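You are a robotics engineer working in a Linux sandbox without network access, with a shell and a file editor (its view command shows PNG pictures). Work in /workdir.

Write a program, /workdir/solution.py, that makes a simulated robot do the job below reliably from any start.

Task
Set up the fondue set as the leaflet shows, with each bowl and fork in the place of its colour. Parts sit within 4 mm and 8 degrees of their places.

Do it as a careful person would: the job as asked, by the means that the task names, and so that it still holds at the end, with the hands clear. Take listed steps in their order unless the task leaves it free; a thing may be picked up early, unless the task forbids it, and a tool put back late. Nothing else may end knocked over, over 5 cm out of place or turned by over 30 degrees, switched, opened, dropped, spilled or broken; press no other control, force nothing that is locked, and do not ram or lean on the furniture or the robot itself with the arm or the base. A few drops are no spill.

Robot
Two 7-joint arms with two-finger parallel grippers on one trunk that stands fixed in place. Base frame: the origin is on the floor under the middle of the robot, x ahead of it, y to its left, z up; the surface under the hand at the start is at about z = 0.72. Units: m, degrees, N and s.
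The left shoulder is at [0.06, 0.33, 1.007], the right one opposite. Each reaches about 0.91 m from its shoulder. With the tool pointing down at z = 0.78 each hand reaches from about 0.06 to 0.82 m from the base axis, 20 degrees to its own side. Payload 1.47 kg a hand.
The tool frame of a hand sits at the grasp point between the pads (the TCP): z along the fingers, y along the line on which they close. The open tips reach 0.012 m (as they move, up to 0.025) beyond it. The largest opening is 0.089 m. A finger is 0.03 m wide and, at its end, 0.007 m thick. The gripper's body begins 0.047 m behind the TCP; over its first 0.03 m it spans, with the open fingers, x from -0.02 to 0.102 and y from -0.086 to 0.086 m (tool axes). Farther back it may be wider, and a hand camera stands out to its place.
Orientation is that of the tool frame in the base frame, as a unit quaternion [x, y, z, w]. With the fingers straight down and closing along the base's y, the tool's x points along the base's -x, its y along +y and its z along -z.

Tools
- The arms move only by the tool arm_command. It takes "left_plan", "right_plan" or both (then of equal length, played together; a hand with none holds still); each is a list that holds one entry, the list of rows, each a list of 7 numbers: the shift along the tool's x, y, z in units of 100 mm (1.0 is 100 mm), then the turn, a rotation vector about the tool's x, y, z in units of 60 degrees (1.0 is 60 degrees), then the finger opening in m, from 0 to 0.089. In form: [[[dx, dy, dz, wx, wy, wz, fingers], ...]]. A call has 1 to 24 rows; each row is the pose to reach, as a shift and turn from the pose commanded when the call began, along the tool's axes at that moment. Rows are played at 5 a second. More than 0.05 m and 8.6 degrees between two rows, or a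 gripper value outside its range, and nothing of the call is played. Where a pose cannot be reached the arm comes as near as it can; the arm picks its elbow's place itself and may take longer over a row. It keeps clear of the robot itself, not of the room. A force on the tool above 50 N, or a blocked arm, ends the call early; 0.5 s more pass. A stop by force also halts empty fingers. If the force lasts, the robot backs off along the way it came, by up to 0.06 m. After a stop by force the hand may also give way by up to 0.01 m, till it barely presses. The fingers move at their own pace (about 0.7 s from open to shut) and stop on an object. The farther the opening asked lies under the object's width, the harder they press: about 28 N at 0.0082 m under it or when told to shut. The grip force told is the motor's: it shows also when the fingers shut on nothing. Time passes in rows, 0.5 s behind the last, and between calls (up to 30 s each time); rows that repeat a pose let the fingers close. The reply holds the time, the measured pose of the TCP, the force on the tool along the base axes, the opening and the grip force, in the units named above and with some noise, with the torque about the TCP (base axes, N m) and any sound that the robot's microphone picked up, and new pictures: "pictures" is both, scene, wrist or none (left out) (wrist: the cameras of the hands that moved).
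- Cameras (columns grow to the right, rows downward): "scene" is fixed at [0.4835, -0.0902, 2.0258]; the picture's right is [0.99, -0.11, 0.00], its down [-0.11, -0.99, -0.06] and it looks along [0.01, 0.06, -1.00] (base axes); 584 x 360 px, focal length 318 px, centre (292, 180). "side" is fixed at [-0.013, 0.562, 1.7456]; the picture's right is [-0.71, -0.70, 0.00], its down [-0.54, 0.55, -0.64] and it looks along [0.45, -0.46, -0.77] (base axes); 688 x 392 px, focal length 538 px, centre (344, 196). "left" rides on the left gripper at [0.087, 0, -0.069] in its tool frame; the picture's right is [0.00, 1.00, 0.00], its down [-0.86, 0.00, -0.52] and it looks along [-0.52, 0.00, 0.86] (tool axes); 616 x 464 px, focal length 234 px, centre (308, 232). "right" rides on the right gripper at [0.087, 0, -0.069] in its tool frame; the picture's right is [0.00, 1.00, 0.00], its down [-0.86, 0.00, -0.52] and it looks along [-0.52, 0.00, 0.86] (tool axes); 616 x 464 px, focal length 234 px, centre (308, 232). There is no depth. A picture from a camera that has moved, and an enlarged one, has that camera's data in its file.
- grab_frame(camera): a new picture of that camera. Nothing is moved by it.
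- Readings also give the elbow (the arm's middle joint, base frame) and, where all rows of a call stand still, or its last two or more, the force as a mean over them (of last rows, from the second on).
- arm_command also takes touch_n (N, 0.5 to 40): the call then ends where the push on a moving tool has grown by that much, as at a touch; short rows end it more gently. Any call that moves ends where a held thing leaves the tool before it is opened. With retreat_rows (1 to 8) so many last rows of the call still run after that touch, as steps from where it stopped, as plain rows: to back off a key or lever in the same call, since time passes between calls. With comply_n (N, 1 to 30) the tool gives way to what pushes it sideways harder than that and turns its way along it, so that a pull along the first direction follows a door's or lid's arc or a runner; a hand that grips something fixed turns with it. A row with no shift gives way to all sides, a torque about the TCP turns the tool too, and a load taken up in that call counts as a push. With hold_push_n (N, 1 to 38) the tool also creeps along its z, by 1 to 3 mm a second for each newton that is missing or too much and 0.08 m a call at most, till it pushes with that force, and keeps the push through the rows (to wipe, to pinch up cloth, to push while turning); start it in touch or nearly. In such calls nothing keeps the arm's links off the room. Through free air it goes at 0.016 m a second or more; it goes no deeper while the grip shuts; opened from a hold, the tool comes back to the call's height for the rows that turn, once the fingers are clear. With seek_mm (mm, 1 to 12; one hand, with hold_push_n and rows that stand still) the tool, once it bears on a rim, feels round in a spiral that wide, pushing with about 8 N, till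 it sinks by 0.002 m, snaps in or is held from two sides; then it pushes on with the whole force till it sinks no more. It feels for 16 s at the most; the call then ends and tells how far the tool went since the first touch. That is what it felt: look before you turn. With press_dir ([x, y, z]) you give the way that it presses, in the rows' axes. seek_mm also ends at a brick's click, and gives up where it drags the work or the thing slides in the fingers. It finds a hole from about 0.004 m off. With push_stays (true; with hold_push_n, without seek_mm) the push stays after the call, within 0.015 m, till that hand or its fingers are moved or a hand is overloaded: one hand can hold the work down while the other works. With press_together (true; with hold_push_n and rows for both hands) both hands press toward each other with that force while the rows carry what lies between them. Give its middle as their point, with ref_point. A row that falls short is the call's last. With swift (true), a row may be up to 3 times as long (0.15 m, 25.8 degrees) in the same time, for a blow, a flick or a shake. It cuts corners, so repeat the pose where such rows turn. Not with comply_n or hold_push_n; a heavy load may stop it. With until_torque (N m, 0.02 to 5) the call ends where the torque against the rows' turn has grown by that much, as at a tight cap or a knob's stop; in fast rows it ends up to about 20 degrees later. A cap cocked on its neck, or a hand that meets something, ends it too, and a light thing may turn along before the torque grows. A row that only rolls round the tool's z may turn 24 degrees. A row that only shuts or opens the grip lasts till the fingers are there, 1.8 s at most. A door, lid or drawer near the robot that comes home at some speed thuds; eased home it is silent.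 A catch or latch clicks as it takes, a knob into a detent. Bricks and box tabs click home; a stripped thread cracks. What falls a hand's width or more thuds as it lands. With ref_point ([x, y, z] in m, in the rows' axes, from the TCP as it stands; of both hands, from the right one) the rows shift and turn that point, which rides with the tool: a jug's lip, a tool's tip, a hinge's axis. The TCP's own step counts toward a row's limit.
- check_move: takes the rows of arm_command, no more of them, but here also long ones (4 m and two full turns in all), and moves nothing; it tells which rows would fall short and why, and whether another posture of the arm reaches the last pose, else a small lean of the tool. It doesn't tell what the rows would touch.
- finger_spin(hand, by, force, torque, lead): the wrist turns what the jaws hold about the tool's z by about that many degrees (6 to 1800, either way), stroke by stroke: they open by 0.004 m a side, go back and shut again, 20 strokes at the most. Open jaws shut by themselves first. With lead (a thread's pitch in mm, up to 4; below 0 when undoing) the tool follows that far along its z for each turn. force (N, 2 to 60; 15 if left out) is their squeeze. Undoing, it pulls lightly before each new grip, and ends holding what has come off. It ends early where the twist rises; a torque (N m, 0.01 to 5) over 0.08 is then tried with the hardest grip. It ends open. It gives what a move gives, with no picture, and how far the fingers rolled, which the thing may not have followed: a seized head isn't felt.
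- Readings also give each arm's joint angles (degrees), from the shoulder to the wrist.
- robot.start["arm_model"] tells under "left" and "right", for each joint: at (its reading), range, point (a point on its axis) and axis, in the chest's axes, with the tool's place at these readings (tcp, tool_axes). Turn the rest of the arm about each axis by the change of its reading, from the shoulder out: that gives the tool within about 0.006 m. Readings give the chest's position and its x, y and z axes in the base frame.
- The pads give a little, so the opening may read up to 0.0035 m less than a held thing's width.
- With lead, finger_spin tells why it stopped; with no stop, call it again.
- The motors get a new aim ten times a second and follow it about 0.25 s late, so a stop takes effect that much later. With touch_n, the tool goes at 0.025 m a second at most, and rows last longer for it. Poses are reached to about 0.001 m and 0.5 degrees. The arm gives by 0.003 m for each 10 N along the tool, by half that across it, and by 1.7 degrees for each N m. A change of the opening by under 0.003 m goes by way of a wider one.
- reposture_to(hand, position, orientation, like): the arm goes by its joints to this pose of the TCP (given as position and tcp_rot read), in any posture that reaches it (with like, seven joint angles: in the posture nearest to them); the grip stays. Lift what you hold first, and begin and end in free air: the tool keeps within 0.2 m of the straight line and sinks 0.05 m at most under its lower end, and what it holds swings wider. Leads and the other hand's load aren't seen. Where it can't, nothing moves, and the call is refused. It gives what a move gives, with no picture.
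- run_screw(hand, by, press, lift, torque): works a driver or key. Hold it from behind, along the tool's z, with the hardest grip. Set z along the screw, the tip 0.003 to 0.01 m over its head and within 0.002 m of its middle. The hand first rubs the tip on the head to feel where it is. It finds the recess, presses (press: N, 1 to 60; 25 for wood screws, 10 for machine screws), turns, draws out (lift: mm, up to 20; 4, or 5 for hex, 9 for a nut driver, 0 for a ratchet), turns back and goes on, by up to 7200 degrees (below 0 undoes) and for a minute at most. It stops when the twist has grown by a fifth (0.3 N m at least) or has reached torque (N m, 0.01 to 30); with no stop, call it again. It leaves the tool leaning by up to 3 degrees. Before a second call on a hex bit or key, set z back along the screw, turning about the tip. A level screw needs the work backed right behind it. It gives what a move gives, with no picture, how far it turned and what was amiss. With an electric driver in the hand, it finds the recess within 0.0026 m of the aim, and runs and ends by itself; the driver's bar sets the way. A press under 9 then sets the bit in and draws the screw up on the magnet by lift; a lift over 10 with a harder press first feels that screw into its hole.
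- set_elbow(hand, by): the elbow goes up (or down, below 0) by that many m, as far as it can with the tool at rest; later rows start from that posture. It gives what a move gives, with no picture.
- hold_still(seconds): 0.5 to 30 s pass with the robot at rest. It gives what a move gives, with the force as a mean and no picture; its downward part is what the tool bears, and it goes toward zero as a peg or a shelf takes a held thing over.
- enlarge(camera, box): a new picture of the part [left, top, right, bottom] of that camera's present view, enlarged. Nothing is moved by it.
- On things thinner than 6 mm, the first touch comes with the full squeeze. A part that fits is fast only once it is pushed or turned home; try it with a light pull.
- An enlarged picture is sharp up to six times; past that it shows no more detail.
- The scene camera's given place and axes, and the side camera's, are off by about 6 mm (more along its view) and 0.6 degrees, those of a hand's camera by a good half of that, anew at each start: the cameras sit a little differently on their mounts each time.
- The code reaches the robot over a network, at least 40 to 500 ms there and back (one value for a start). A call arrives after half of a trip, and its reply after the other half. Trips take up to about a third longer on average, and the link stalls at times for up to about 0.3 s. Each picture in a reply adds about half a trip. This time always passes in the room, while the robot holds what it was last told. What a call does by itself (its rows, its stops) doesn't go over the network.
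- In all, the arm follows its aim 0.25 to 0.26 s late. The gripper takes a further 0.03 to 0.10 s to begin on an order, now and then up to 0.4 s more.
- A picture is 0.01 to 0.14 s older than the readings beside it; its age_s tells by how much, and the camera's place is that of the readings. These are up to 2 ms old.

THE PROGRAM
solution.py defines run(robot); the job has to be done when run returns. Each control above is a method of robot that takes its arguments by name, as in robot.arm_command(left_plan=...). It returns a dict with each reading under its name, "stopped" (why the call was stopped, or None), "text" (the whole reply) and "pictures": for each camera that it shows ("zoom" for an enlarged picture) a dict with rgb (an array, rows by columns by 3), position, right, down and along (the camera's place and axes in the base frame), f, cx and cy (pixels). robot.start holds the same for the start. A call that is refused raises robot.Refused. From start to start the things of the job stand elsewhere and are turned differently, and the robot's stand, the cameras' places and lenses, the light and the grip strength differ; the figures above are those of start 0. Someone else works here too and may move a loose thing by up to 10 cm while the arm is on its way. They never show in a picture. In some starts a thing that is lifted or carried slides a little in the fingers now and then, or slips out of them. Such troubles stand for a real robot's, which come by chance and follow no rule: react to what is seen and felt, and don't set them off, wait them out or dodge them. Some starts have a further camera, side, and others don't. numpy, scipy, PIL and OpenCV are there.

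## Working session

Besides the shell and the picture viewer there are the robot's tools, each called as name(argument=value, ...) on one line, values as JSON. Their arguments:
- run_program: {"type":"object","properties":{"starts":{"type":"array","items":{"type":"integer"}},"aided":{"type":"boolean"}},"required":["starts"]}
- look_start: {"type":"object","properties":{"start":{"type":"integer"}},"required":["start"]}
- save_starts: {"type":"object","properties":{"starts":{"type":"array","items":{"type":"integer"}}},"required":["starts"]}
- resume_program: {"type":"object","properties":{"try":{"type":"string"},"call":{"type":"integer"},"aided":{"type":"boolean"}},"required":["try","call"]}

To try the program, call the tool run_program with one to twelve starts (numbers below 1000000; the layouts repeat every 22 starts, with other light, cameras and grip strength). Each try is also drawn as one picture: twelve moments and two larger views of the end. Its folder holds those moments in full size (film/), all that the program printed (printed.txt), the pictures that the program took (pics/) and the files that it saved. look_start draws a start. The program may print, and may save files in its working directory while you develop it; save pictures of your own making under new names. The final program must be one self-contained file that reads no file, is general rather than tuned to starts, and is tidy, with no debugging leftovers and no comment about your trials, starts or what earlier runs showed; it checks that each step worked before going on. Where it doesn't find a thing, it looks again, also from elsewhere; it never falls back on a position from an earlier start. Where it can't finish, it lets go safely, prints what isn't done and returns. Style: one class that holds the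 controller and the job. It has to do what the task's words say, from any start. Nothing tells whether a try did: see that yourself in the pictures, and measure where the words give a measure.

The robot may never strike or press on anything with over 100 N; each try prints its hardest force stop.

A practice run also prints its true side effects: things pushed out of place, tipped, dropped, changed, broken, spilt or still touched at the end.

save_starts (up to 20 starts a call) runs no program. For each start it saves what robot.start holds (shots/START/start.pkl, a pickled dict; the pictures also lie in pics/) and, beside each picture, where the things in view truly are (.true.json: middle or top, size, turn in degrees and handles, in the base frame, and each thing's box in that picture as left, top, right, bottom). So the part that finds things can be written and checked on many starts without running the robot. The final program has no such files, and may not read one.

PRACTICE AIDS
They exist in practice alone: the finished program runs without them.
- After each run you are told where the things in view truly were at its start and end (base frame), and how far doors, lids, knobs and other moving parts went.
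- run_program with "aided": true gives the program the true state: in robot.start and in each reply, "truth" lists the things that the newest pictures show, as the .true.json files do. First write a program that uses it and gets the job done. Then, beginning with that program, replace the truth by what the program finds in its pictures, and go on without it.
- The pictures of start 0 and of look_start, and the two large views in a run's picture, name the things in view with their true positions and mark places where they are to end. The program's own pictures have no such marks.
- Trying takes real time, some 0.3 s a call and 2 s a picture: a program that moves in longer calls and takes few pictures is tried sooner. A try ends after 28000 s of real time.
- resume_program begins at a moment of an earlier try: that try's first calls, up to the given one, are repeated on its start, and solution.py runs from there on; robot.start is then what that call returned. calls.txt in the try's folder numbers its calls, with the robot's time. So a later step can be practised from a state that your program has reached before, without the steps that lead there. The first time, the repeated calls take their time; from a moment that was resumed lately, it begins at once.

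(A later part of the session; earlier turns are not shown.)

```bash
cd /workdir && cat src/e_plan.py src/b_shapes.py src/c_arm.py
```

```text
# ---------------------------------------------------------------- planning

ROOM = 0.014    # how much wider than a part the fingers open around it
HOVER = 0.025   # how high over its seat a part is measured before it is set in
BALL = unit(np.array([way for way in itertools.product((-1, 0, 1), repeat=3) if any(way)], float))


def grasp_at(place, width, contact, cost):
    """A way to hold a part: the tool's pose in the part's axes, and the middle of the pads' touch in the tool's."""
    return Record(place=place, width=width, opening=min(width + ROOM, WIDEST), contact=contact, cost=cost)


@functools.lru_cache(maxsize=None)
def grasps_of_kind(name, lying):
    """The ways to hold a kind of part, but for the swing about its axis. A lying leg is also held end to end."""
    grasps, span = [], np.ptp(SHAPES[name].skin[:, 2])
    options = [option for option in KINDS[name].grips if lying or not option.lying]
    for option, lean in itertools.product(options, range(-170, 181, 10)):
        pad = grid(np.linspace(-0.5, 0.5, 34) * PAD_WIDTH, 0, fingertip(option.width) - np.arange(31) * MM)
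        leaned = apply(tool_pose([0, 0, 0, 0, lean, 0]), pad)
        rise = option.low - leaned[:, 2].min() if abs(lean) <= 90 else option.high - leaned[:, 2].max()
        touching = (leaned[:, 2] + rise < option.high) & (leaned[:, 2] + rise > max(option.low, 0))
        hidden = 38 < lean < 65 and SHAPES[name].slender
        for side in (1, -1) if option.radius else (0,):
            place = tool_pose([-leaned[touching, 0].mean(), side * option.radius, rise, 0, lean, 0])
            grasps.append(grasp_at(place, option.width, pad[touching].mean(axis=0), option.cost + 0.7 * hidden))
    if lying and SHAPES[name].slender and span < WIDEST - 0.01:
        for side, across in itertools.product((1, -1), (0, -0.013, 0.013)):
            contact = np.array([across, 0, fingertip(span) - 0.005])
            place = pose(span / 2 * UP, 'x', 90 * side) @ pose(-contact)
            grasps.append(grasp_at(place, span, contact, 1 + 50 * abs(across)))
    return grasps


def grasps_of(part):
    """The ways to hold a part as it stands or lies."""
    grasps, up = [], part.pose[2, :3]
    swings = np.array([pose(angles=heading(up) + swing) for swing in range(0, 360, 10)])
    floor = skin_at(part)[:, 2].min() + 0.5 * MM if up[2] < 0.9 else 0
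    for grasp in grasps_of_kind(part.kind, abs(up[2]) < 0.7):
        for place in swings @ grasp.place:
            slant, steep = up @ place[:3, 1], -up @ place[:3, 2]
            if abs(slant) < 0.4 and steep > 0.3:
                unseen = max(0, -15 * place[:2, 0] @ part.shape.middle[:2])
                sunk = max(0, floor - apply(part.pose @ place, fingers(round(grasp.width / MM))[1])[:, 2].min())
                end_to_end = abs(place[2, 1]) > 0.9
                if sunk < 0.002 or not end_to_end:
                    grasps.append(grasp_at(shifted(place, up * sunk), grasp.width, grasp.contact,
                                           grasp.cost + 2 * (1 - steep) + 8 * slant ** 2 + unseen))
    return grasps


def twisted(grasp, degrees):
    """The tool's pose in the part's axes if the part has turned between the pads."""
    return grasp.place @ pose(grasp.contact, 'y', degrees) @ pose(-grasp.contact)


def way_in(tool):
    """The most nearly upward direction in which open fingers come off what is between them."""
    return unit(UP - tool[2, 1] * tool[:3, 1])


def arm_skin(shoulder, tools, opening, load=np.zeros((0, 3))):
    """Points on the hand, wrist and forearm, and on the load, for each of the tool's poses."""
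    skin = np.vstack([fingers(round(opening / MM))[1], PALM_SKIN, load])
    posture = arm_posture(shoulder, tools)
    joints = [posture.wrist + part * (posture.elbow - posture.wrist) for part in (0, 0.25, 0.5)]
    joints.append(tools[:, :3, 3] - WRIST[1] * tools[:, :3, 2])
    return np.concatenate([skin @ tools[:, :3, :3].transpose(0, 2, 1) + tools[:, None, :3, 3]]
                          + [joint[:, None] + 0.06 * BALL for joint in joints], axis=1)


def free_room(points, things, limit):
    """The least distance from the points to the table and the things, up to the limit."""
    columns = np.ascontiguousarray(points.reshape(-1, 3).T)
    low, high = columns.min(axis=1, initial=np.inf), columns.max(axis=1, initial=-np.inf)
    limit = min(limit, low[2] - TABLE)
    for thing, solid in ((thing, solid) for thing in things for solid in thing.shape.solids):
        place = thing.pose @ solid.place
        centre, half = place[:3, 3], np.abs(place[:3, :3]) @ solid.half + max(limit, 0)
        if (centre - half < high).all() and (centre + half > low).all():
            near = columns
            for axis in (2, 0, 1):
                near = near.compress(np.abs(near[axis] - centre[axis]) < half[axis], axis=1)
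            limit = distance_to(solid, unapply(place, near.T)).min(initial=limit)
    return limit


def crowding(shoulder, tool, opening, things):
    """The cost of coming down on a part with the tool, by how close the hand comes to the things."""
    heights = np.array([0, 0.012, 0.025, 0.045, 0.07, 0.1])
    points = arm_skin(shoulder, shifted(np.tile(tool, (6, 1, 1)), heights[:, None] * way_in(tool)), opening)
    tips = points[0, :len(fingers(round(opening / MM))[1])]
    tips[:, 2] = np.maximum(tips[:, 2], tips[:, 2].min() + 7 * MM)
    tight = free_room(tips, things, 0.006)
    wide = free_room(points[:, len(tips):], things, 0.015) if tight > 0.002 else 0
    tight = free_room(points[1:, :len(tips)], things, tight) if wide > 0.003 else 0
    return ((0.006 - tight) / 0.003) ** 2 + ((0.015 - wide) / 0.009) ** 2 if tight > 0.002 else np.inf


def effort(shoulder, tools, rise):
    """The strain of working at each of the tool's poses and at a height above it."""
    costs = [strain(arm_posture(shoulder, shifted(tools, UP * height))) for height in (-0.005, rise)]
    return np.maximum(*costs) + 0.6 * (1 + tools[:, 2, 2])


def surcharges(shoulders, spoilt):
    """A function that gives and remembers the cost of a tool pose, by its crowding and by what went wrong there."""
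    known = {}

    def surcharge(hand, tool, opening, obstacles):
        key = hand, opening, len(obstacles), (np.round(tool * 500) + 0.0).tobytes()
        if key not in known:
            known[key] = crowding(shoulders[hand], tool, opening, obstacles) + sum(
                3 for earlier in spoilt if length(earlier[:3, 3] - tool[:3, 3]) < 0.02
                and length(turn_of(between(earlier, tool))) < 25)
        return known[key]

    return surcharge


def best_move(part, goals, shoulders, others, surcharge, limit=np.inf, held=None):
    """The cheapest hand, grasp and goal by which the part goes to one of the goals in a single move.

    The first of the shoulders' hands is preferred."""
    grasps, best = [held] if held else grasps_of(part), None
    places = np.array([grasp.place for grasp in grasps]).reshape(-1, 4, 4)
    rise = 2 * HOVER + max(goals[0].depth, KINDS[part.kind].depth if part.base else 0)
    for rank, (hand, shoulder) in enumerate(shoulders.items() if grasps else ()):
        picks = part.pose @ places
        puts = np.array([goal.pose for goal in goals])[:, None] @ places
        costs = (effort(shoulder, puts.reshape(-1, 4, 4), rise).reshape(len(goals), -1)
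                 + (0 if held else effort(shoulder, picks, rise)) + [grasp.cost for grasp in grasps]
                 + angle(picks[:, :3, 0], puts[..., :3, 0]) / 400 + 0.3 * rank)
        for goal, index in zip(*np.unravel_index(np.argsort(costs, axis=None), costs.shape)):
            cost, opening = costs[goal, index], grasps[index].opening
            if cost >= 0.85 * limit - 0.05:
                break
            cost += 0 if held else surcharge(hand, picks[index], opening, others + [part])
            if cost < limit:
                cost += surcharge(hand, puts[goal, index], opening, others)
            if cost < limit:
                best, limit = Record(hand=hand, grasp=grasps[index], goal=goals[goal], cost=cost), cost
    return best


def path_through(shoulder, corners, step):
    """Tool poses along corners given as coordinates whose swing is counted from the arm's own direction."""
    pieces = [np.linspace(start, end, 1 + int(max(1, np.ceil(length((end - start)[:3]) / step),
                                                  np.ceil((length((end - start)[3:]) + 200 * length((end - start)[:2]))
                                                          / (200 * step)))))[1:]
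              for start, end in zip(corners[:-1], corners[1:])]
    coordinates = np.vstack(pieces)
    coordinates[:, 3] += heading(coordinates[:, :3] - shoulder)
    return tool_pose(coordinates)


def clear_path(shoulder, start, end, opening, load, things, step):
    """A short and low way between two poses of the tool on which the arm and its load touch nothing.

    Only near an end that is tight may the way be as tight. The narrower it is, the shorter are its steps."""
    ends = np.array([coordinates_of(start), coordinates_of(end)])
    ends[:, 3] = wrapped(ends[:, 3] - heading(ends[:, :3] - shoulder))
    inward = np.c_[unit((shoulder - ends[:, :3]) * [1, 1, 0]), np.zeros((2, 3))]
    routes = [ends]
    heights = np.arange(0.78, 1.13, 0.025)
    for height, pull, drawn in itertools.product(heights, (0, 0.04, 0.1, -0.06), (0, 0.1, 0.2, -0.1)):
        tops = ends + pull * inward
        tops[:, 2] = np.maximum(ends[:, 2], height)
        middle = tops.mean(axis=0) + drawn * inward.mean(axis=0)
        for lean in (middle[4], middle[4] / 2 + 7, 0):
            routes.append(np.array([ends[0], tops[0], np.r_[middle[:4], lean, middle[5]], tops[1], ends[1]]))
    routes.sort(key=lambda route: sum(length(np.diff(route[:, :3], axis=0)) + np.abs(np.diff(route[:, 4])) / 900))
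    end_skins = arm_skin(shoulder, np.array([start, end]), opening, load)
    end_rooms = np.array([free_room(skin, things, 0.02) for skin in end_skins])
    for margin, spare in ((0.015, 0.0), (0.008, 0.1), (0.004, 0.2)):
        for route in routes:
            tools = path_through(shoulder, route, 0.012)
            if np.isfinite(strain(arm_posture(shoulder, tools), spare)).all():
                skins = arm_skin(shoulder, tools, opening, load)
                from_ends = length(skins[:, None, ::20] - end_skins[:, ::20]).mean(axis=2)
                needs = (end_rooms - 1.5 * MM + 0.2 * from_ends).min(axis=1)
                if free_room(skins[needs >= margin], things, margin) >= margin and all(
                        free_room(skin, things, need) >= need for skin, need in zip(skins, needs) if need < margin):
                    return path_through(shoulder, route, min(step, 2.5 * margin))
    return None


def way_out(shoulder, start, opening, load, things):
    """Tool poses that go aside as far as needed and then up, without touching anything; else a short way up."""
    room = min(0.004, free_room(arm_skin(shoulder, start[None], opening, load), things, 0.02) - MM)
    for aside in [np.zeros(3), *(point for far in (0.03, 0.06, 0.1, 0.15) for point in circle(far, 0, 1)[0])]:
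        corner = shifted(start, aside)
        tools = np.array(glide(start, corner, 0.01) + glide(corner, shifted(corner, 0.1 * UP), 0.01))
        if (np.isfinite(strain(arm_posture(shoulder, tools), 0.2)).all()
                and free_room(arm_skin(shoulder, tools, opening, load), things, 0.004) >= room):
            return tools
    return glide(start, shifted(start, 0.04 * UP), 0.01)


def resting(thing, tilt, turn, height):
    """The pose in which a thing, tilted and turned, rests at a height with its coloured part over the origin."""
    place = pose(axes='xz', angles=(tilt, turn))
    return shifted(place, np.r_[-apply(place, thing.shape.coat)[:, :2].mean(axis=0),
                                height - apply(place, thing.shape.skin)[:, 2].min()])


def stances_of(thing):
    """The ways in which a thing can stand on the table or the tray. The leaflet faces the robot."""
    if thing.kind not in KINDS:
        turns = range(-45, 45, 2) if thing.kind == 'leaflet' else range(0, 360, 4)
        return [resting(thing, 0, turn, TABLE) for turn in turns]
    return [resting(thing, 0, turn, TABLE + (0.016 if thing.kind == 'ring' else 0.004))
            for turn in range(0, KINDS[thing.kind].period or 1, 10)]


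def falls_of(part):
    """The ways in which a part may rest after a fall: on the table, on the board or on the stand."""
    if part.shape.slender:
        turns = [(0, 0)] + [(90, turn) for turn in range(0, 360, 6)]
    else:
        turns = [(tilt, turn) for tilt in ((0, 20) if part.kind == 'ring' else range(0, 181, 30))
                 for turn in np.linspace(0, 360, 1 + int(15 * np.sin(np.radians(tilt))), endpoint=False)]
    return [resting(part, tilt, turn, TABLE + height) for tilt, turn in turns for height in (0.003, 0.024, 0.085)]


def misplacement(part, place):
    """How far (m) a part is off a pose or raised from it at one side, and by how many degrees it is tilted and spun."""
    change, period = between(place, part.pose), KINDS[part.kind].period
    on_axis, skin = part.shape.middle * UP, part.shape.skin
    raised = (apply(change, skin) - skin)[:, 2].max()
    return (max(length(apply(change, on_axis) - on_axis), raised), angle(change[:3, 2], UP),
            abs(wrapped(heading(change[:3, 0]), period)) if period else 0)


# ---------------------------------------------------------------- the set

PLACE_COLOURS = ('red', 'yellow', 'green', 'blue')
LEG_HOLES = [(47 * np.cos(turn), 47 * np.sin(turn)) for turn in np.radians([90, 210, 330])]
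BOWL_RECESSES = [(-112, -42), (-112, 42), (112, 42), (112, -42)]
RAIL_HOLES = [(-72, 105), (-24, 105), (24, 105), (72, 105)]
RACK_LEGS = [(-105, -75), (-50, -75), (5, -75)]
RACK_FORKS = [(120, -75), (120, -25), (120, 25), (120, 75)]
SHEET = pose(axes='y', angles=31)
PANELS = ([((0, -201, z), (0, 201, z)) for z in (7, 92, 179, 265)]
          + [((0, y, 92), (0, y, 265)) for y in (-100, 0)] + [((0, y, 7), (0, y, 265)) for y in (-201, 100, 201)]
          + [((0, y, 20), (0, y, 76)) for y in (-84, -168)] * 3 + [((0, -86, z), (0, -166, z)) for z in (18, 77)] * 3)
TINES = np.array([(2, 0, 24), (3.4, 0, 19.5), (2.7, 0, 0), (1.9, 0, 0), (1.15, 0, 18)]) * MM
TINES = np.vstack([TINES, TINES[::-1] * [-1, 1, 1]])
WICK = grid(np.linspace(-3, 3, 13), np.linspace(-3, 3, 13), 17) * MM


def bores(centres, height, radius):
    """The rims of chamfered holes."""
    return [(*centre, height - 1 + chamfer, radius + chamfer) for centre in centres for chamfer in (0, 1)]


SHAPES = {
    'board': shape(block((-150, -85, 0), (150, 125, 24), 20), block((-110, 93, 104), (110, 117, 118), 5),
                   *(rod(5, 80, pose((x * MM, 0.105, 0.024))) for x in (-100, 100)),
                   holes=bores([(0, 0)], 24, 23) + bores(LEG_HOLES, 24, 6.3) + bores(BOWL_RECESSES, 24, 21)
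                   + bores(RAIL_HOLES, 118, 4.6)),
    'rack': shape(block((-135, -110, 0), (145, 110, 8)), block((-125, -89, 8), (25, -61, 26), 3),
                  block((108, -99, 99), (132, 99, 112), 2),
                  *(block((108, side * 91, 8), (132, side * 99, 99)) for side in (-1, 1))),
    'tray': shape(block((-140, -130, 0), (140, 130, 8)),
                  *(block((16, y - 3, 8), (127, y + 3, 20)) for y in (89.5, 34)),
                  *(block((31, y - 3, 8), (112, y + 3, 16)) for y in (-36, -96))),
    'leaflet': shape(block((0, -210, -3), (1, 210, 297), place=SHEET), lines=apply(SHEET, np.array(PANELS))),
    'cup': shape(turned([(0, 0), (21.5, 0), (22.5, 1), (22.5, 24), (20.5, 24), (19.5, 23), (19.5, 16), (0, 16)]),
                 holes=bores([(0, 0)], 24, 19.5)),
    'tea light': shape(turned([(0, 0), (18.3, 0), (19, 0.7), (19, 15.3), (18.3, 16), (0, 16)]),
                       holes=[(0, 0, 16, 18.3)]),
    'leg': shape(turned([(0, 0), (5, 0), (6, 1), (6, 67), (5, 68), (3.8, 68), (3.8, 74.3), (1.8, 76.3), (0, 76.3)]),
                 painted=0.3),
    'ring': shape(turned([(36, 0), (59, 0), (59, 8), (37, 8), (36, 7), (36, 0)]),
                  holes=bores([(0, 0)], 8, 36) + [(*at, 8, 5) for at in LEG_HOLES]),
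    'bowl': shape(turned([(0, 0), (19.5, 0), (20.5, 1), (20.5, 12), (27, 20), (28, 42.5), (24.3, 42.5), (24, 23),
                          (17, 14.5), (0, 14.5)]), holes=[(0, 0, 14.5, 17)], painted=0.4),
    'fork': shape(turned([(0, 24), (2, 24), (2, 70), (3, 70), (4.2, 72), (4.2, 86), (6.5, 86), (6.5, 153.5),
                          (4, 156), (0, 156)]), block((-3.3, -0.7, 0), (3.3, 0.7, 24)), bare=90),
    'pot': shape(turned([(0, 0), (33, 0), (34, 1), (34, 6), (39, 6), (46, 11), (55, 30), (55, 60), (51, 60), (51, 30),
                         (43, 14), (0, 14)]),
                 turned([(0, 55), (9, 55), (9, 88), (10.5, 114), (8, 118), (0, 118)], pose((0, 0, 0.0446), 'x', 90)),
                 holes=[(0, 0, 14, 43)], painted=0.08),
    'lid': shape(turned([(0, 0), (49.5, 0), (50.5, 1), (50.5, 8), (55.75, 8), (55.75, 11), (35, 17), (8, 19), (8, 23),
                         (12.8, 29), (12.8, 39), (10.5, 42), (0, 42)]), painted=0.4),
}


# The leaflet's steps in order: each part, its colour and its seat. A seat is the thing that carries the part
# and where the part's foot sits in it; the board's y points to its rail.
STEPS = ([('cup', 'grey', 'board', (0, 0, 12)), ('tea light', 'grey', 'cup', (0, 0, 16))]
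         + [('leg', 'black', 'board', (*at, 12)) for at in LEG_HOLES] + [('ring', 'grey', 'board', (0, 0, 80))]
         + [('bowl', colour, 'board', (*at, 12)) for colour, at in zip(PLACE_COLOURS, BOWL_RECESSES)][::-1]
         + [('fork', colour, 'board', (*at, 32)) for colour, at in zip(PLACE_COLOURS, RAIL_HOLES)][::-1]
         + [('pot', 'red', 'ring', (0, 0, 2)), ('lid', 'red', 'pot', (0, 0, 52))])
RACK_SEATS = {'leg': [(*at, 10) for at in RACK_LEGS], 'fork': [(*at, 26) for at in RACK_FORKS]}
LOOKALIKES = {'cup': 'tea light', 'tea light': 'cup'}
FLAT_SPOTS = {'rack': [(x, y, 8) for x in (-70, 0) for y in (0, 55)], 'tray': [(-70, y, 8) for y in (-65, 0, 65)]}


def grip(width, low, high, radius=0, cost=0.0, lying=False):
    """A way to hold a part: across its axis, or on its wall at a radius, with the pads between two heights.

    Some serve only to move a part that lies on its side."""
    return Record(width=width * MM, low=low * MM, high=high * MM, radius=radius * MM, cost=cost, lying=lying)


def kind(depth, period, cover, *grips):
    """A kind of part: how deep it sinks into its seat, after which turn it looks the same (0 if it is round),
    which later part covers it, and its grips."""
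    return Record(depth=depth * MM, period=period, cover=cover, grips=grips)


KINDS = {
    'cup': kind(12, 0, 'tea light', grip(45, 13.5, 24)),
    'tea light': kind(8, 0, 'ring', grip(38, 8.5, 16)),
    'leg': kind(12, 0, 'ring', grip(12, 40, 68), grip(12, 22, 55, lying=True), grip(12, -12, 21, lying=True)),
    'ring': kind(8, 120, 'pot', grip(25, -1, 8, 46.5)),
    'bowl': kind(12, 0, None, grip(55.5, 23, 42), grip(9, 28, 42, 22.3, cost=1.5)),
    'fork': kind(86, 180, None, grip(13, 120, 154), grip(13, 80, 113, lying=True), grip(4, 34, 67, cost=3, lying=True),
                 grip(4.6, 10, 43, cost=5, lying=True)),
    'pot': kind(6, 360, 'lid', grip(6, 36, 60, 51.7)),
    'lid': kind(8, 0, None, grip(26, 23, 39)),
}


# ---------------------------------------------------------------- the robot's build

UPPER_ARM, FOREARM, WRIST = (0.0525, 0.293), (0.0775, 0.3425), (0.076, 0.247)
PAD_WIDTH = 0.033
PALM = (block((-24, -53, -47), (31, 53, -85)), block((-34, -51, -85), (37, 51, -152)),
        block((-57, -17, -83), (-30, 17, -118)), rod(40, 150, pose((0, 0, -0.30))))
CAMERA_MOUNT = (block((-13, -13, -13), (13, 13, 13), place=pose((0.094, 0, -0.083), 'y', -31)),
                block((-36, -4, -4), (36, 4, 4), place=pose((0.064, 0, -0.104), 'y', -33)))
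PALM_SKIN = np.vstack([skin_of(solid, 0.012) for solid in PALM + CAMERA_MOUNT])


def fingertip(opening):
    """How far the fingertips reach beyond the TCP."""
    return 0.012 - 0.042 + np.sqrt(0.055 ** 2 - (0.0355 - (WIDEST - opening) / 2) ** 2)


@functools.lru_cache(maxsize=None)
def fingers(opening_mm):
    """The solids and the skin of both fingers with their links, in the tool's axes."""
    face, tip, knuckle = opening_mm / 2, fingertip(opening_mm * MM) / MM, 55 + 0.38 * opening_mm
    solids = []
    for side in (-1, 1):
        solids += [block((-16.5, side * face, tip), (16.5, side * (face + 7), tip - 41)),
                   block((-9, side * (face + 7), tip - 8), (9, side * (face + 14), tip - 41)),
                   block((-16, side * (face + 2), tip - 41), (16, side * (face + 20), -47)),
                   block((-8, side * (face + 20), tip - 46), (8, side * (face + 34), -60)),
                   block((-8, side * (face + 20), tip - 56), (8, side * knuckle, -85))]
    return solids, np.vstack([skin_of(solid, 0.008) for solid in solids])


def arm_posture(shoulder, tools):
    """The joint angles, wrist, elbow and stretch of an arm that reaches the tool poses with its elbow on top."""
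    upper, fore = np.hypot(*UPPER_ARM), np.hypot(*FOREARM)
    along, flange = tools[:, :3, 2], tools[:, :3, 3] - WRIST[1] * tools[:, :3, 2] - shoulder
    forearm = unit((tools[:, :3, 3] - shoulder) * [1, 1, 0])
    for _ in range(6):
        wrist = flange + WRIST[0] * np.cross(unit(np.cross(forearm, along)), along)
        stretch = length(wrist)
        bend = np.arccos(np.clip((stretch ** 2 - upper ** 2 - fore ** 2) / (2 * upper * fore), -1, 1))
        swing = np.arctan2(wrist[:, 1], wrist[:, 0])
        rise = (np.arctan2(np.hypot(wrist[:, 0], wrist[:, 1]), wrist[:, 2])
                - np.arctan2(fore * np.sin(bend), upper + fore * np.cos(bend)))
        slope = rise + bend + np.arctan2(*FOREARM)
        forearm = np.c_[np.cos(swing) * np.sin(slope), np.sin(swing) * np.sin(slope), np.cos(slope)]
    hand = Rotation.from_euler('ZY', np.c_[swing, slope]).inv().as_matrix() @ tools[:, :3, :3] * [-1, -1, 1]
    lift = rise - np.arctan2(*UPPER_ARM)
    joints = np.degrees(np.c_[swing, lift, 0 * swing, slope - lift, np.arctan2(hand[:, 1, 2], hand[:, 0, 2]),
                              np.arccos(np.clip(hand[:, 2, 2], -1, 1)), np.arctan2(hand[:, 2, 1], -hand[:, 2, 0])])
    if shoulder[1] > 0:
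        joints[:, ::2] *= -1
    elbow = upper * np.c_[np.cos(swing) * np.sin(rise), np.sin(swing) * np.sin(rise), np.cos(rise)]
    return Record(joints=joints, wrist=wrist + shoulder, elbow=elbow + shoulder, stretch=stretch,
                  outward=length(wrist[:, :2]))


def strain(posture, spare=0.0):
    """How near postures are to the arm's limits: 0 when at ease, infinite beyond them."""
    joints = np.abs(posture.joints)
    near = np.maximum(0, [(posture.stretch - 0.59) / 0.052, (0.2 - posture.outward) / 0.07, (joints[:, 3] - 155) / 17,
                          (joints[:, 4] - 50) / 50, (35 - joints[:, 5]) / 22, (joints[:, 5] - 130) / 30,
                          (joints[:, 6] - 110) / 45])
    return np.where(near.max(axis=0) > 1 + spare, np.inf, (near ** 2).sum(axis=0))
```

```bash
cd /workdir && sed -n 1,360p src/f_job.py
```

```text
# ---------------------------------------------------------------- the job

SURE = 0.42     # how sure a fit must be for a thing that is where it was expected
PLAIN = 0.55    # and for one that was searched for
# The spots that each hand looks at first, and the areas (middle, radius) in which things are sought first.
SURVEY = {'right': [(0.43, -0.45, TABLE), (0.72, -0.45, TABLE), (0.86, -0.10, 0.82), (0.52, -0.06, TABLE)],
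          'left': [(0.44, 0.24, TABLE), (0.73, 0.27, TABLE), (0.86, 0.02, 0.82)]}
AREAS = {'board': ((0.57, -0.05, TABLE), 0.3), 'leaflet': ((0.88, -0.03, TABLE), 0.25)}
WHOLE_TABLE = ((0.6, -0.1, TABLE), 0.65)
PARKING = {'right': tool_pose([0.33, -0.55, 1.12, -30, 0, 0]), 'left': tool_pose([0.33, 0.55, 1.12, 30, 0, 0])}
LINE_OF_SIGHT = np.array([-np.sin(np.radians(15)), 0, np.cos(np.radians(15))])


class FondueSetter:
    """Drives the arms and sets up the fondue set. A step that goes wrong raises RuntimeError."""

    def __init__(self, robot):
        self.robot = robot
        self.reading = robot.start
        self.shoulders = {hand: np.add(robot.start['arm_model'][hand]['point'][0], robot.start['chest position'])
                          for hand in HANDS}
        self.lenses = {hand: robot.start['pictures'][hand] for hand in HANDS}
        self.cameras = {hand: between(self.tool(hand), camera_pose(self.lenses[hand])) for hand in HANDS}
        self.mounts = {hand: np.eye(4) for hand in HANDS}
        self.openings = dict.fromkeys(HANDS, WIDEST)
        self.active = None
        self.load = None
        self.bumped = False
        self.spoilt = []
        self.vacated = []
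        self.parts = [self.new_thing(*step) for step in STEPS]
        self.things = [self.new_thing(name) for name in ('board', 'rack', 'leaflet', 'tray')] + self.parts
        self.board = self.thing('board')

    @staticmethod
    def new_thing(name, colour=None, carrier=None, seat=None):
        return Record(kind=name, shape=SHAPES[name], colour=colour, carrier=carrier, seat=seat, pose=None, base=None,
                      name=f'{colour} {name}' if name in ('bowl', 'fork') else name, last_seen=None,
                      done=False, given_up=0)

    def thing(self, name):
        return next(thing for thing in self.things if thing.name == name)

    def known(self, but=None):
        return [thing for thing in self.things if thing.pose is not None and thing is not but]

    # ------------------------------------------------------------ moving

    def tool(self, hand):
        result = shifted(np.eye(4), self.reading[f'{hand}_position'])
        result[:3, :3] = Rotation.from_quat(self.reading[f'{hand}_tcp_rot']).as_matrix()
        return result

    def call(self, control, **arguments):
        try:
            self.reading = {**self.reading, **getattr(self.robot, control)(**arguments)}
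        except self.robot.Refused as refusal:
            raise RuntimeError(f'{control} was refused: {refusal}') from refusal

    def play(self, hand, poses, **options):
        """Takes the tool through the poses as far as it gets and lets it settle. Tells what stopped it, if anything."""
        poses = [*poses, poses[-1]]
        for first in range(0, len(poses), 24):
            steps = [between(self.tool(hand), place) for place in poses[first:first + 24]]
            rows = [np.r_[step[:3, 3] / 0.1, turn_of(step) / 60, self.openings[hand]].tolist() for step in steps]
            self.call('arm_command', **{f'{hand}_plan': [rows]}, pictures='none', **options)
            if self.load:
                self.check_load()
            if self.reading['stopped'] or not self.has_reached(hand, poses[first + len(rows) - 1]):
                break
        return self.reading['stopped']

    def slide(self, hand, target, step=0.02, **options):
        return self.play(hand, glide(self.tool(hand), target, step), **options)

    def set_fingers(self, hand, opening):
        self.openings[hand] = float(opening)
        self.play(hand, [self.tool(hand)] * 2)

    def has_reached(self, hand, target, distance=0.008):
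        error = between(self.tool(hand), target)
        return length(error[:3, 3]) < distance and length(turn_of(error)) < 3

    def span(self, hand):
        """The widest that the fingers stand on their next move."""
        return max(self.openings[hand], self.reading[f'{hand}_width'])

    def filling(self, hand):
        """Points on what the hand holds, or on the gap in which its empty fingers move, in the tool's axes."""
        if self.load:
            return apply(np.linalg.inv(self.load.grasp.place), self.load.part.shape.skin)
        side, tip = self.span(hand) / 2 / MM, fingertip(min(self.openings[hand], self.reading[f'{hand}_width'])) / MM
        return skin_of(block((-16.5, -side, tip), (16.5, side + 1, -47)), 0.008)

    def obstacles(self):
        return self.known(self.load and self.load.part)

    def has_room(self, hand, tool, room):
        """Whether the arm, open or with its load, can be at a pose with this much room around it."""
        skin = arm_skin(self.shoulders[hand], tool[None], self.span(hand), self.filling(hand))
        return (np.isfinite(strain(arm_posture(self.shoulders[hand], tool[None]))[0])
                and free_room(skin, self.obstacles(), room) >= room)

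    def way(self, hand, start, end):
        return clear_path(self.shoulders[hand], start, end, self.span(hand), self.filling(hand), self.obstacles(),
                          0.025 if self.load else 0.038)

    def travel(self, hand, target):
        """Takes the tool to a pose with the other arm out of the way, if need be by way of its own parking place."""
        if self.active not in (hand, None):
            self.park(self.active)
        self.active = hand
        if not self.head_for(hand, target):
            self.park(hand)
            if not self.head_for(hand, target):
                self.spoilt.append(target)
                raise RuntimeError(f'the {hand} hand found no way')

    def head_for(self, hand, target):
        """Takes the tool toward a pose on a way that is clear. Tells whether it got there."""
        for _ in range(2):
            self.raise_elbow(hand)
            start = self.tool(hand)
            path = self.way(hand, start, target)
            if path is None:
                if self.has_room(hand, start, 0.06):
                    break
                path = way_out(self.shoulders[hand], start, self.span(hand), self.filling(hand), self.obstacles())
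                self.play(hand, path, touch_n=8)
            elif self.play(hand, [*path, path[-1]]):
                self.spoilt.append(target)
                self.back_off(hand, [start, *path])
                raise RuntimeError(f'the {hand} hand met something')
            elif self.has_reached(hand, target):
                return True
        return False

    def park(self, hand):
        """Takes an arm out of the way, and there back into its usual posture."""
        if not self.head_for(hand, PARKING[hand]) and not self.has_room(hand, self.tool(hand), 0.12):
            raise RuntimeError(f'the {hand} hand cannot get clear')
        if self.is_wound_up(hand) or not self.has_reached(hand, PARKING[hand]):
            self.raise_elbow(hand)
            self.reposture(hand, PARKING[hand])

    def is_wound_up(self, hand):
        """Whether the arm has wandered into a posture in which its rolling joints are near their ends."""
        return np.abs(self.reading[f'{hand}_joint angles'][:5:2]).max() > 125

    def back_off(self, hand, path):
        """Goes a few steps back along a path on which the arm met something."""
        self.bumped = True
        errors = [between(self.tool(hand), place) for place in path]
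        nearest = np.argmin([length(error[:3, 3]) + length(turn_of(error)) / 300 for error in errors])
        for place in path[nearest::-1][1:4]:
            self.slide(hand, place, 0.01, touch_n=15)

    def raise_elbow(self, hand):
        """Brings an elbow that has swung aside back on top, where the planning expects it."""
        offset = arm_posture(self.shoulders[hand], self.tool(hand)[None]).elbow[0] - self.reading[f'{hand}_elbow']
        if length(offset) > 0.12 and offset[2] > 0.01:
            with contextlib.suppress(RuntimeError):
                self.call('set_elbow', hand=hand, by=float(offset[2]))

    def reposture(self, hand, tool):
        """Takes the arm by its joints into its usual posture for a pose of the tool, if there is a way."""
        with contextlib.suppress(RuntimeError):
            self.call('reposture_to', hand=hand, position=tool[:3, 3].tolist(),
                      orientation=Rotation.from_matrix(tool[:3, :3]).as_quat().tolist(),
                      like=arm_posture(self.shoulders[hand], tool[None]).joints[0].tolist())

    # ------------------------------------------------------------ looking

    def view(self, hand, *points):
        """A picture of the hand's camera, enlarged to the points."""
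        lens = self.lenses[hand]
        local = unapply(self.tool(hand) @ self.cameras[hand] @ self.mounts[hand], np.vstack(points))
        pixels = local[:, :2] / np.maximum(local[:, 2:], 0.02) * lens['f'] + [lens['cx'], lens['cy']]
        size = np.array(lens['rgb'].shape[1::-1])
        box = np.r_[np.clip(pixels.min(axis=0) - 10, 0, size - 100), np.clip(pixels.max(axis=0) + 10, 100, size)]
        self.call('enlarge', camera=hand, box=box.astype(int).tolist())
        picture = self.reading['pictures']['zoom']
        body = Record(pose=camera_pose(picture) @ np.linalg.inv(self.cameras[hand]),
                      shape=Record(solids=fingers(round(self.reading[f'{hand}_width'] / MM))[0]))
        view = make_view(picture, hand, body)
        view.camera = view.given @ self.mounts[hand]
        return view

    def close_views(self, hand, part, tools):
        """Views of a part from each of the tool's poses."""
        views = []
        for tool in tools:
            if not self.has_reached(hand, tool, 0.003):
                self.travel(hand, tool)
            around = circle(part.shape.radius + 0.02, apply(part.pose, part.shape.middle * UP), 0.01)[0]
            views.append(self.view(hand, skin_at(part), around))
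        return views

    def beside(self, hand, tool):
        """A free pose near the tool's that gives a second view of what is under it."""
        sides = sorted((-0.05, 0.05), key=lambda side: side * tool[:3, 1] @ (tool[:3, 3] - self.tool(hand)[:3, 3]))
        choices = [shifted(tool, rise * UP + side * tool[:3, 1]) for rise in (0.02, 0.05, 0.09) for side in sides]
        return next((choice for choice in choices if self.has_room(hand, choice, 0.02)), shifted(tool, 0.05 * UP))

    def look_at(self, spot, radius, hand=None, swing=0, lean=15, suits=lambda eye: True):
        """A view around a spot from an eye that suits, as near to the swing and lean as the arm allows."""
        spot, distance = np.array(spot), max(0.24, 1.85 * radius)
        hand = self.load.hand if self.load else hand or min(
            HANDS, key=lambda name: length(spot - self.shoulders[name]) - 0.15 * (name == self.active))
        shoulder = self.shoulders[hand]
        choices = np.array(list(itertools.product(range(-90, 91, 15), range(0, 61, 10), (1, 1.25, 1.5))), float)
        tools = tool_pose(np.c_[np.zeros((len(choices), 3)), choices[:, 0] + heading(spot - shoulder), choices[:, 1],
                                np.zeros(len(choices))])
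        tools[:, :3, 3] = spot - np.einsum('nij,nj->ni', tools[:, :3, :3],
                                           LINE_OF_SIGHT * distance * choices[:, 2:] + self.cameras[hand][:3, 3])
        costs = (strain(arm_posture(shoulder, tools)) + np.abs(choices[:, 0] - swing) / 40
                 + np.abs(choices[:, 1] - lean) / 20 + 3 * choices[:, 2])
        self.openings[hand] = 0.0 if self.load else WIDEST
        for tool in tools[np.argsort(costs)[:np.isfinite(costs).sum()]]:
            if (suits(apply(tool, self.cameras[hand][:3, 3])) and self.has_room(hand, tool, 0.03)
                    and self.way(hand, PARKING[hand], tool) is not None):
                self.travel(hand, tool)
                return self.view(hand, *(circle(radius, spot + UP * height, 0.02)[0] for height in (0, 0.03)))
        raise RuntimeError(f'the {hand} hand cannot look there')

    def move_to(self, thing, place):
        """Notes a thing's new pose, and that of what sits in it."""
        before, thing.pose = thing.pose, place
        for part in self.known():
            if part.base is thing:
                self.move_to(part, place @ between(before, part.pose))

    def accept(self, thing, found, least=SURE):
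        """Takes over the pose at which a thing was found, if that is sure enough. Tells whether it is."""
        if found.sure >= least:
            self.move_to(thing, found.pose)
        return found.sure >= least

    def lose(self, part):
        part.last_seen, part.pose, part.base, part.done = part.pose, None, None, False

    def measure(self, part, views):
        """Corrects the pose of a part at rest by the views, and notes in which seat it is."""
        if not self.accept(part, settle(part, views, self.known(part))):
            self.lose(part)
            raise RuntimeError(f'the {part.name} is not where it was')
        self.note_seat(part)

    def measure_spin(self, fork):
        """Corrects the spin of a hanging fork by two slanting views of its tines."""
        tines, spins = apply(fork.pose, TINES), np.arange(-90, 90, 2)

        def in_sight(eye):
            return unhidden(tines + 0.01 * unit(eye - tines), eye, fork, self.known()).mean() > 0.75

        square = wrapped(heading(fork.pose[:3, 0]) - heading(tines[0] - self.shoulders[self.active]), 90)
        views = [self.look_at(fork.pose[:3, 3], 0.012, self.active, square + side, 45, in_sight) for side in (-45, 45)]
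        scores = np.mean([tines_scores(fork, view, spins) for view in views], axis=0)
        if scores.max() > 0.4:
            fork.pose = fork.pose @ pose(angles=spins[np.argmax(scores)])
            self.note_seat(fork)

    def note_seat(self, part):
        """Notes whether a part sits in a seat, and whether that is its place."""
        part.base, part.done = None, False
        for base, seat in self.seats_for(part):
            place = self.seat_pose(base, seat)
            distance, tilt, spin = misplacement(part, place)
            if distance < 0.0035 and tilt < 4:
                part.base, part.done = base, (base.name, seat) == (part.carrier, part.seat) and spin < 5
                axis = middle_of(part) if part.shape.slender else part.pose[:3, 3]
                self.move_to(part, pose((*axis[:2], place[2, 3]), 'z', heading(part.pose[:3, 0])))

    def seats_for(self, part):
        """The free seats that a part of this kind fits, as the carrier and the place in it."""
        seats = [(self.thing(other.carrier), other.seat) for other in self.parts if other.kind == part.kind]
        seats += [(self.thing('rack'), seat) for seat in RACK_SEATS.get(part.kind, ())]
        return [(base, seat) for base, seat in seats if base.pose is not None and (base.done or base.kind not in KINDS)
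                and not any(length(other.pose[:3, 3] - self.seat_pose(base, seat)[:3, 3]) < 0.008
                            for other in self.known(part) if other.kind == part.kind)]

    def seat_pose(self, base, seat, spin=0):
        along = heading(base.pose[:3, 1]) if base.kind == 'rack' else heading(self.board.pose[:3, 0])
        return pose(apply(base.pose, np.array(seat) * MM), 'z', along + spin)

    def in_seats(self, part, views, seats):
        """Copies of a part fitted to the views in each of the seats."""
        trials = [placed(part, self.seat_pose(base, seat)) for base, seat in seats]
        return [refine(trial, showing(trial, views), self.known(part), SEATED, reach=0.004) for trial in trials]

    def spot_standing(self, thing, views, centre, radius):
        """Searches the views for a thing as it stands when it is laid out. Tells whether they plainly show it."""
        others = self.known(thing)
        if thing.kind in RACK_SEATS:
            findings = self.in_seats(thing, views, [seat for seat in self.seats_for(thing) if seat[0].kind == 'rack'])
        else:
            findings = [found for found in locate(thing, views, others, stances_of(thing), np.array(centre), radius)
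                        if not is_mistaken(found, views, others)]
        if not findings:
            return False
        if thing.kind not in KINDS:
            return self.accept(thing, fittest(findings), PLAIN - 0.05)
        found = surest(findings)
        thing.last_seen = found.pose
        found = best_spun(found, showing(found, views), others)
        if self.accept(thing, found, SURE if thing.shape.slender else PLAIN):
            self.note_seat(thing)
        return thing.pose is not None

    def spot_anyhow(self, part, view, centre, radius):
        """Searches a view for a part in any pose, and makes sure of it from two sides. Tells whether it is found."""
        others = self.known(part)
        findings = (self.in_seats(part, [view], self.seats_for(part))
                    + locate(part, [unexplained(view, others)], others, falls_of(part), np.array(centre), radius))
        doubted = []
        for found in sorted(findings, key=lambda found: -found.sure):
            middle = middle_of(found)
            if found.sure < 0.2 or len(doubted) == 3:
                break
            if any(length(middle - earlier) < 0.02 for earlier in doubted):
                continue
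            views = [self.look_at(middle, part.shape.reach + 0.04, swing=swing, lean=35) for swing in (-55, 55)]
            ray = (view.camera[:3, 3] - middle) / (view.camera[2, 3] - middle[2])
            trials = [placed(part, shifted(found.pose, rise * ray)) for rise in (0, -0.02, 0.02, 0.045, 0.08)]
            found = fittest(refine(trial, views + [view], others, FALLEN, reach=0.012) for trial in trials)
            found = refine(found, views + [view], others, FALLEN, changes(about_x=(0, -20, 20), about_y=(-20, 20)))
            found = best_spun(best_flipped(found, views, others), views, others)
            found.pose = shifted(found.pose, max(0, TABLE - skin_at(found)[:, 2].min()) * UP)
            if not crowded(found, others) and self.accept(part, found, SURE if part.shape.slender else PLAIN):
                self.note_seat(part)
                return True
            doubted.append(middle)
        return False

    def find(self, thing):
        """Looks for a thing around where it was last seen, then all over the table. Tells whether it is found."""
        looks = [(spot, 0.25, *slant) for slant in ((45, 15), (-45, 40)) for spot in sum(SURVEY.values(), [])]
        last = thing.last_seen if thing.pose is None else thing.pose
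        if last is not None:
            near = np.r_[apply(last, thing.shape.middle)[:2], TABLE + 0.02]
            looks.sort(key=lambda look: length(look[0] - near))
            looks[:0] = [(near, 0.13 + thing.shape.reach, *slant) for slant in ((0, 15), (70, 40), (-70, 40), (0, 55))]
        for spot, radius, swing, lean in looks:
            try:
                view = self.look_at(spot, radius, swing=swing, lean=lean)
                if (self.spot_anyhow(thing, view, spot, radius) if thing.kind in KINDS
                        else self.spot_standing(thing, [view], spot, radius)):
                    return True
            except RuntimeError as setback:
                print(f'Setback: {setback}.')
        for other in self.known():
            if other.kind == LOOKALIKES.get(thing.kind) and not other.done:
                self.lose(other)
        return False

    def check_furniture(self, thing):
        """Measures the board or the rack anew from two sides, and searches for it if it is gone. Gives the views."""
        for _ in range(2):
```

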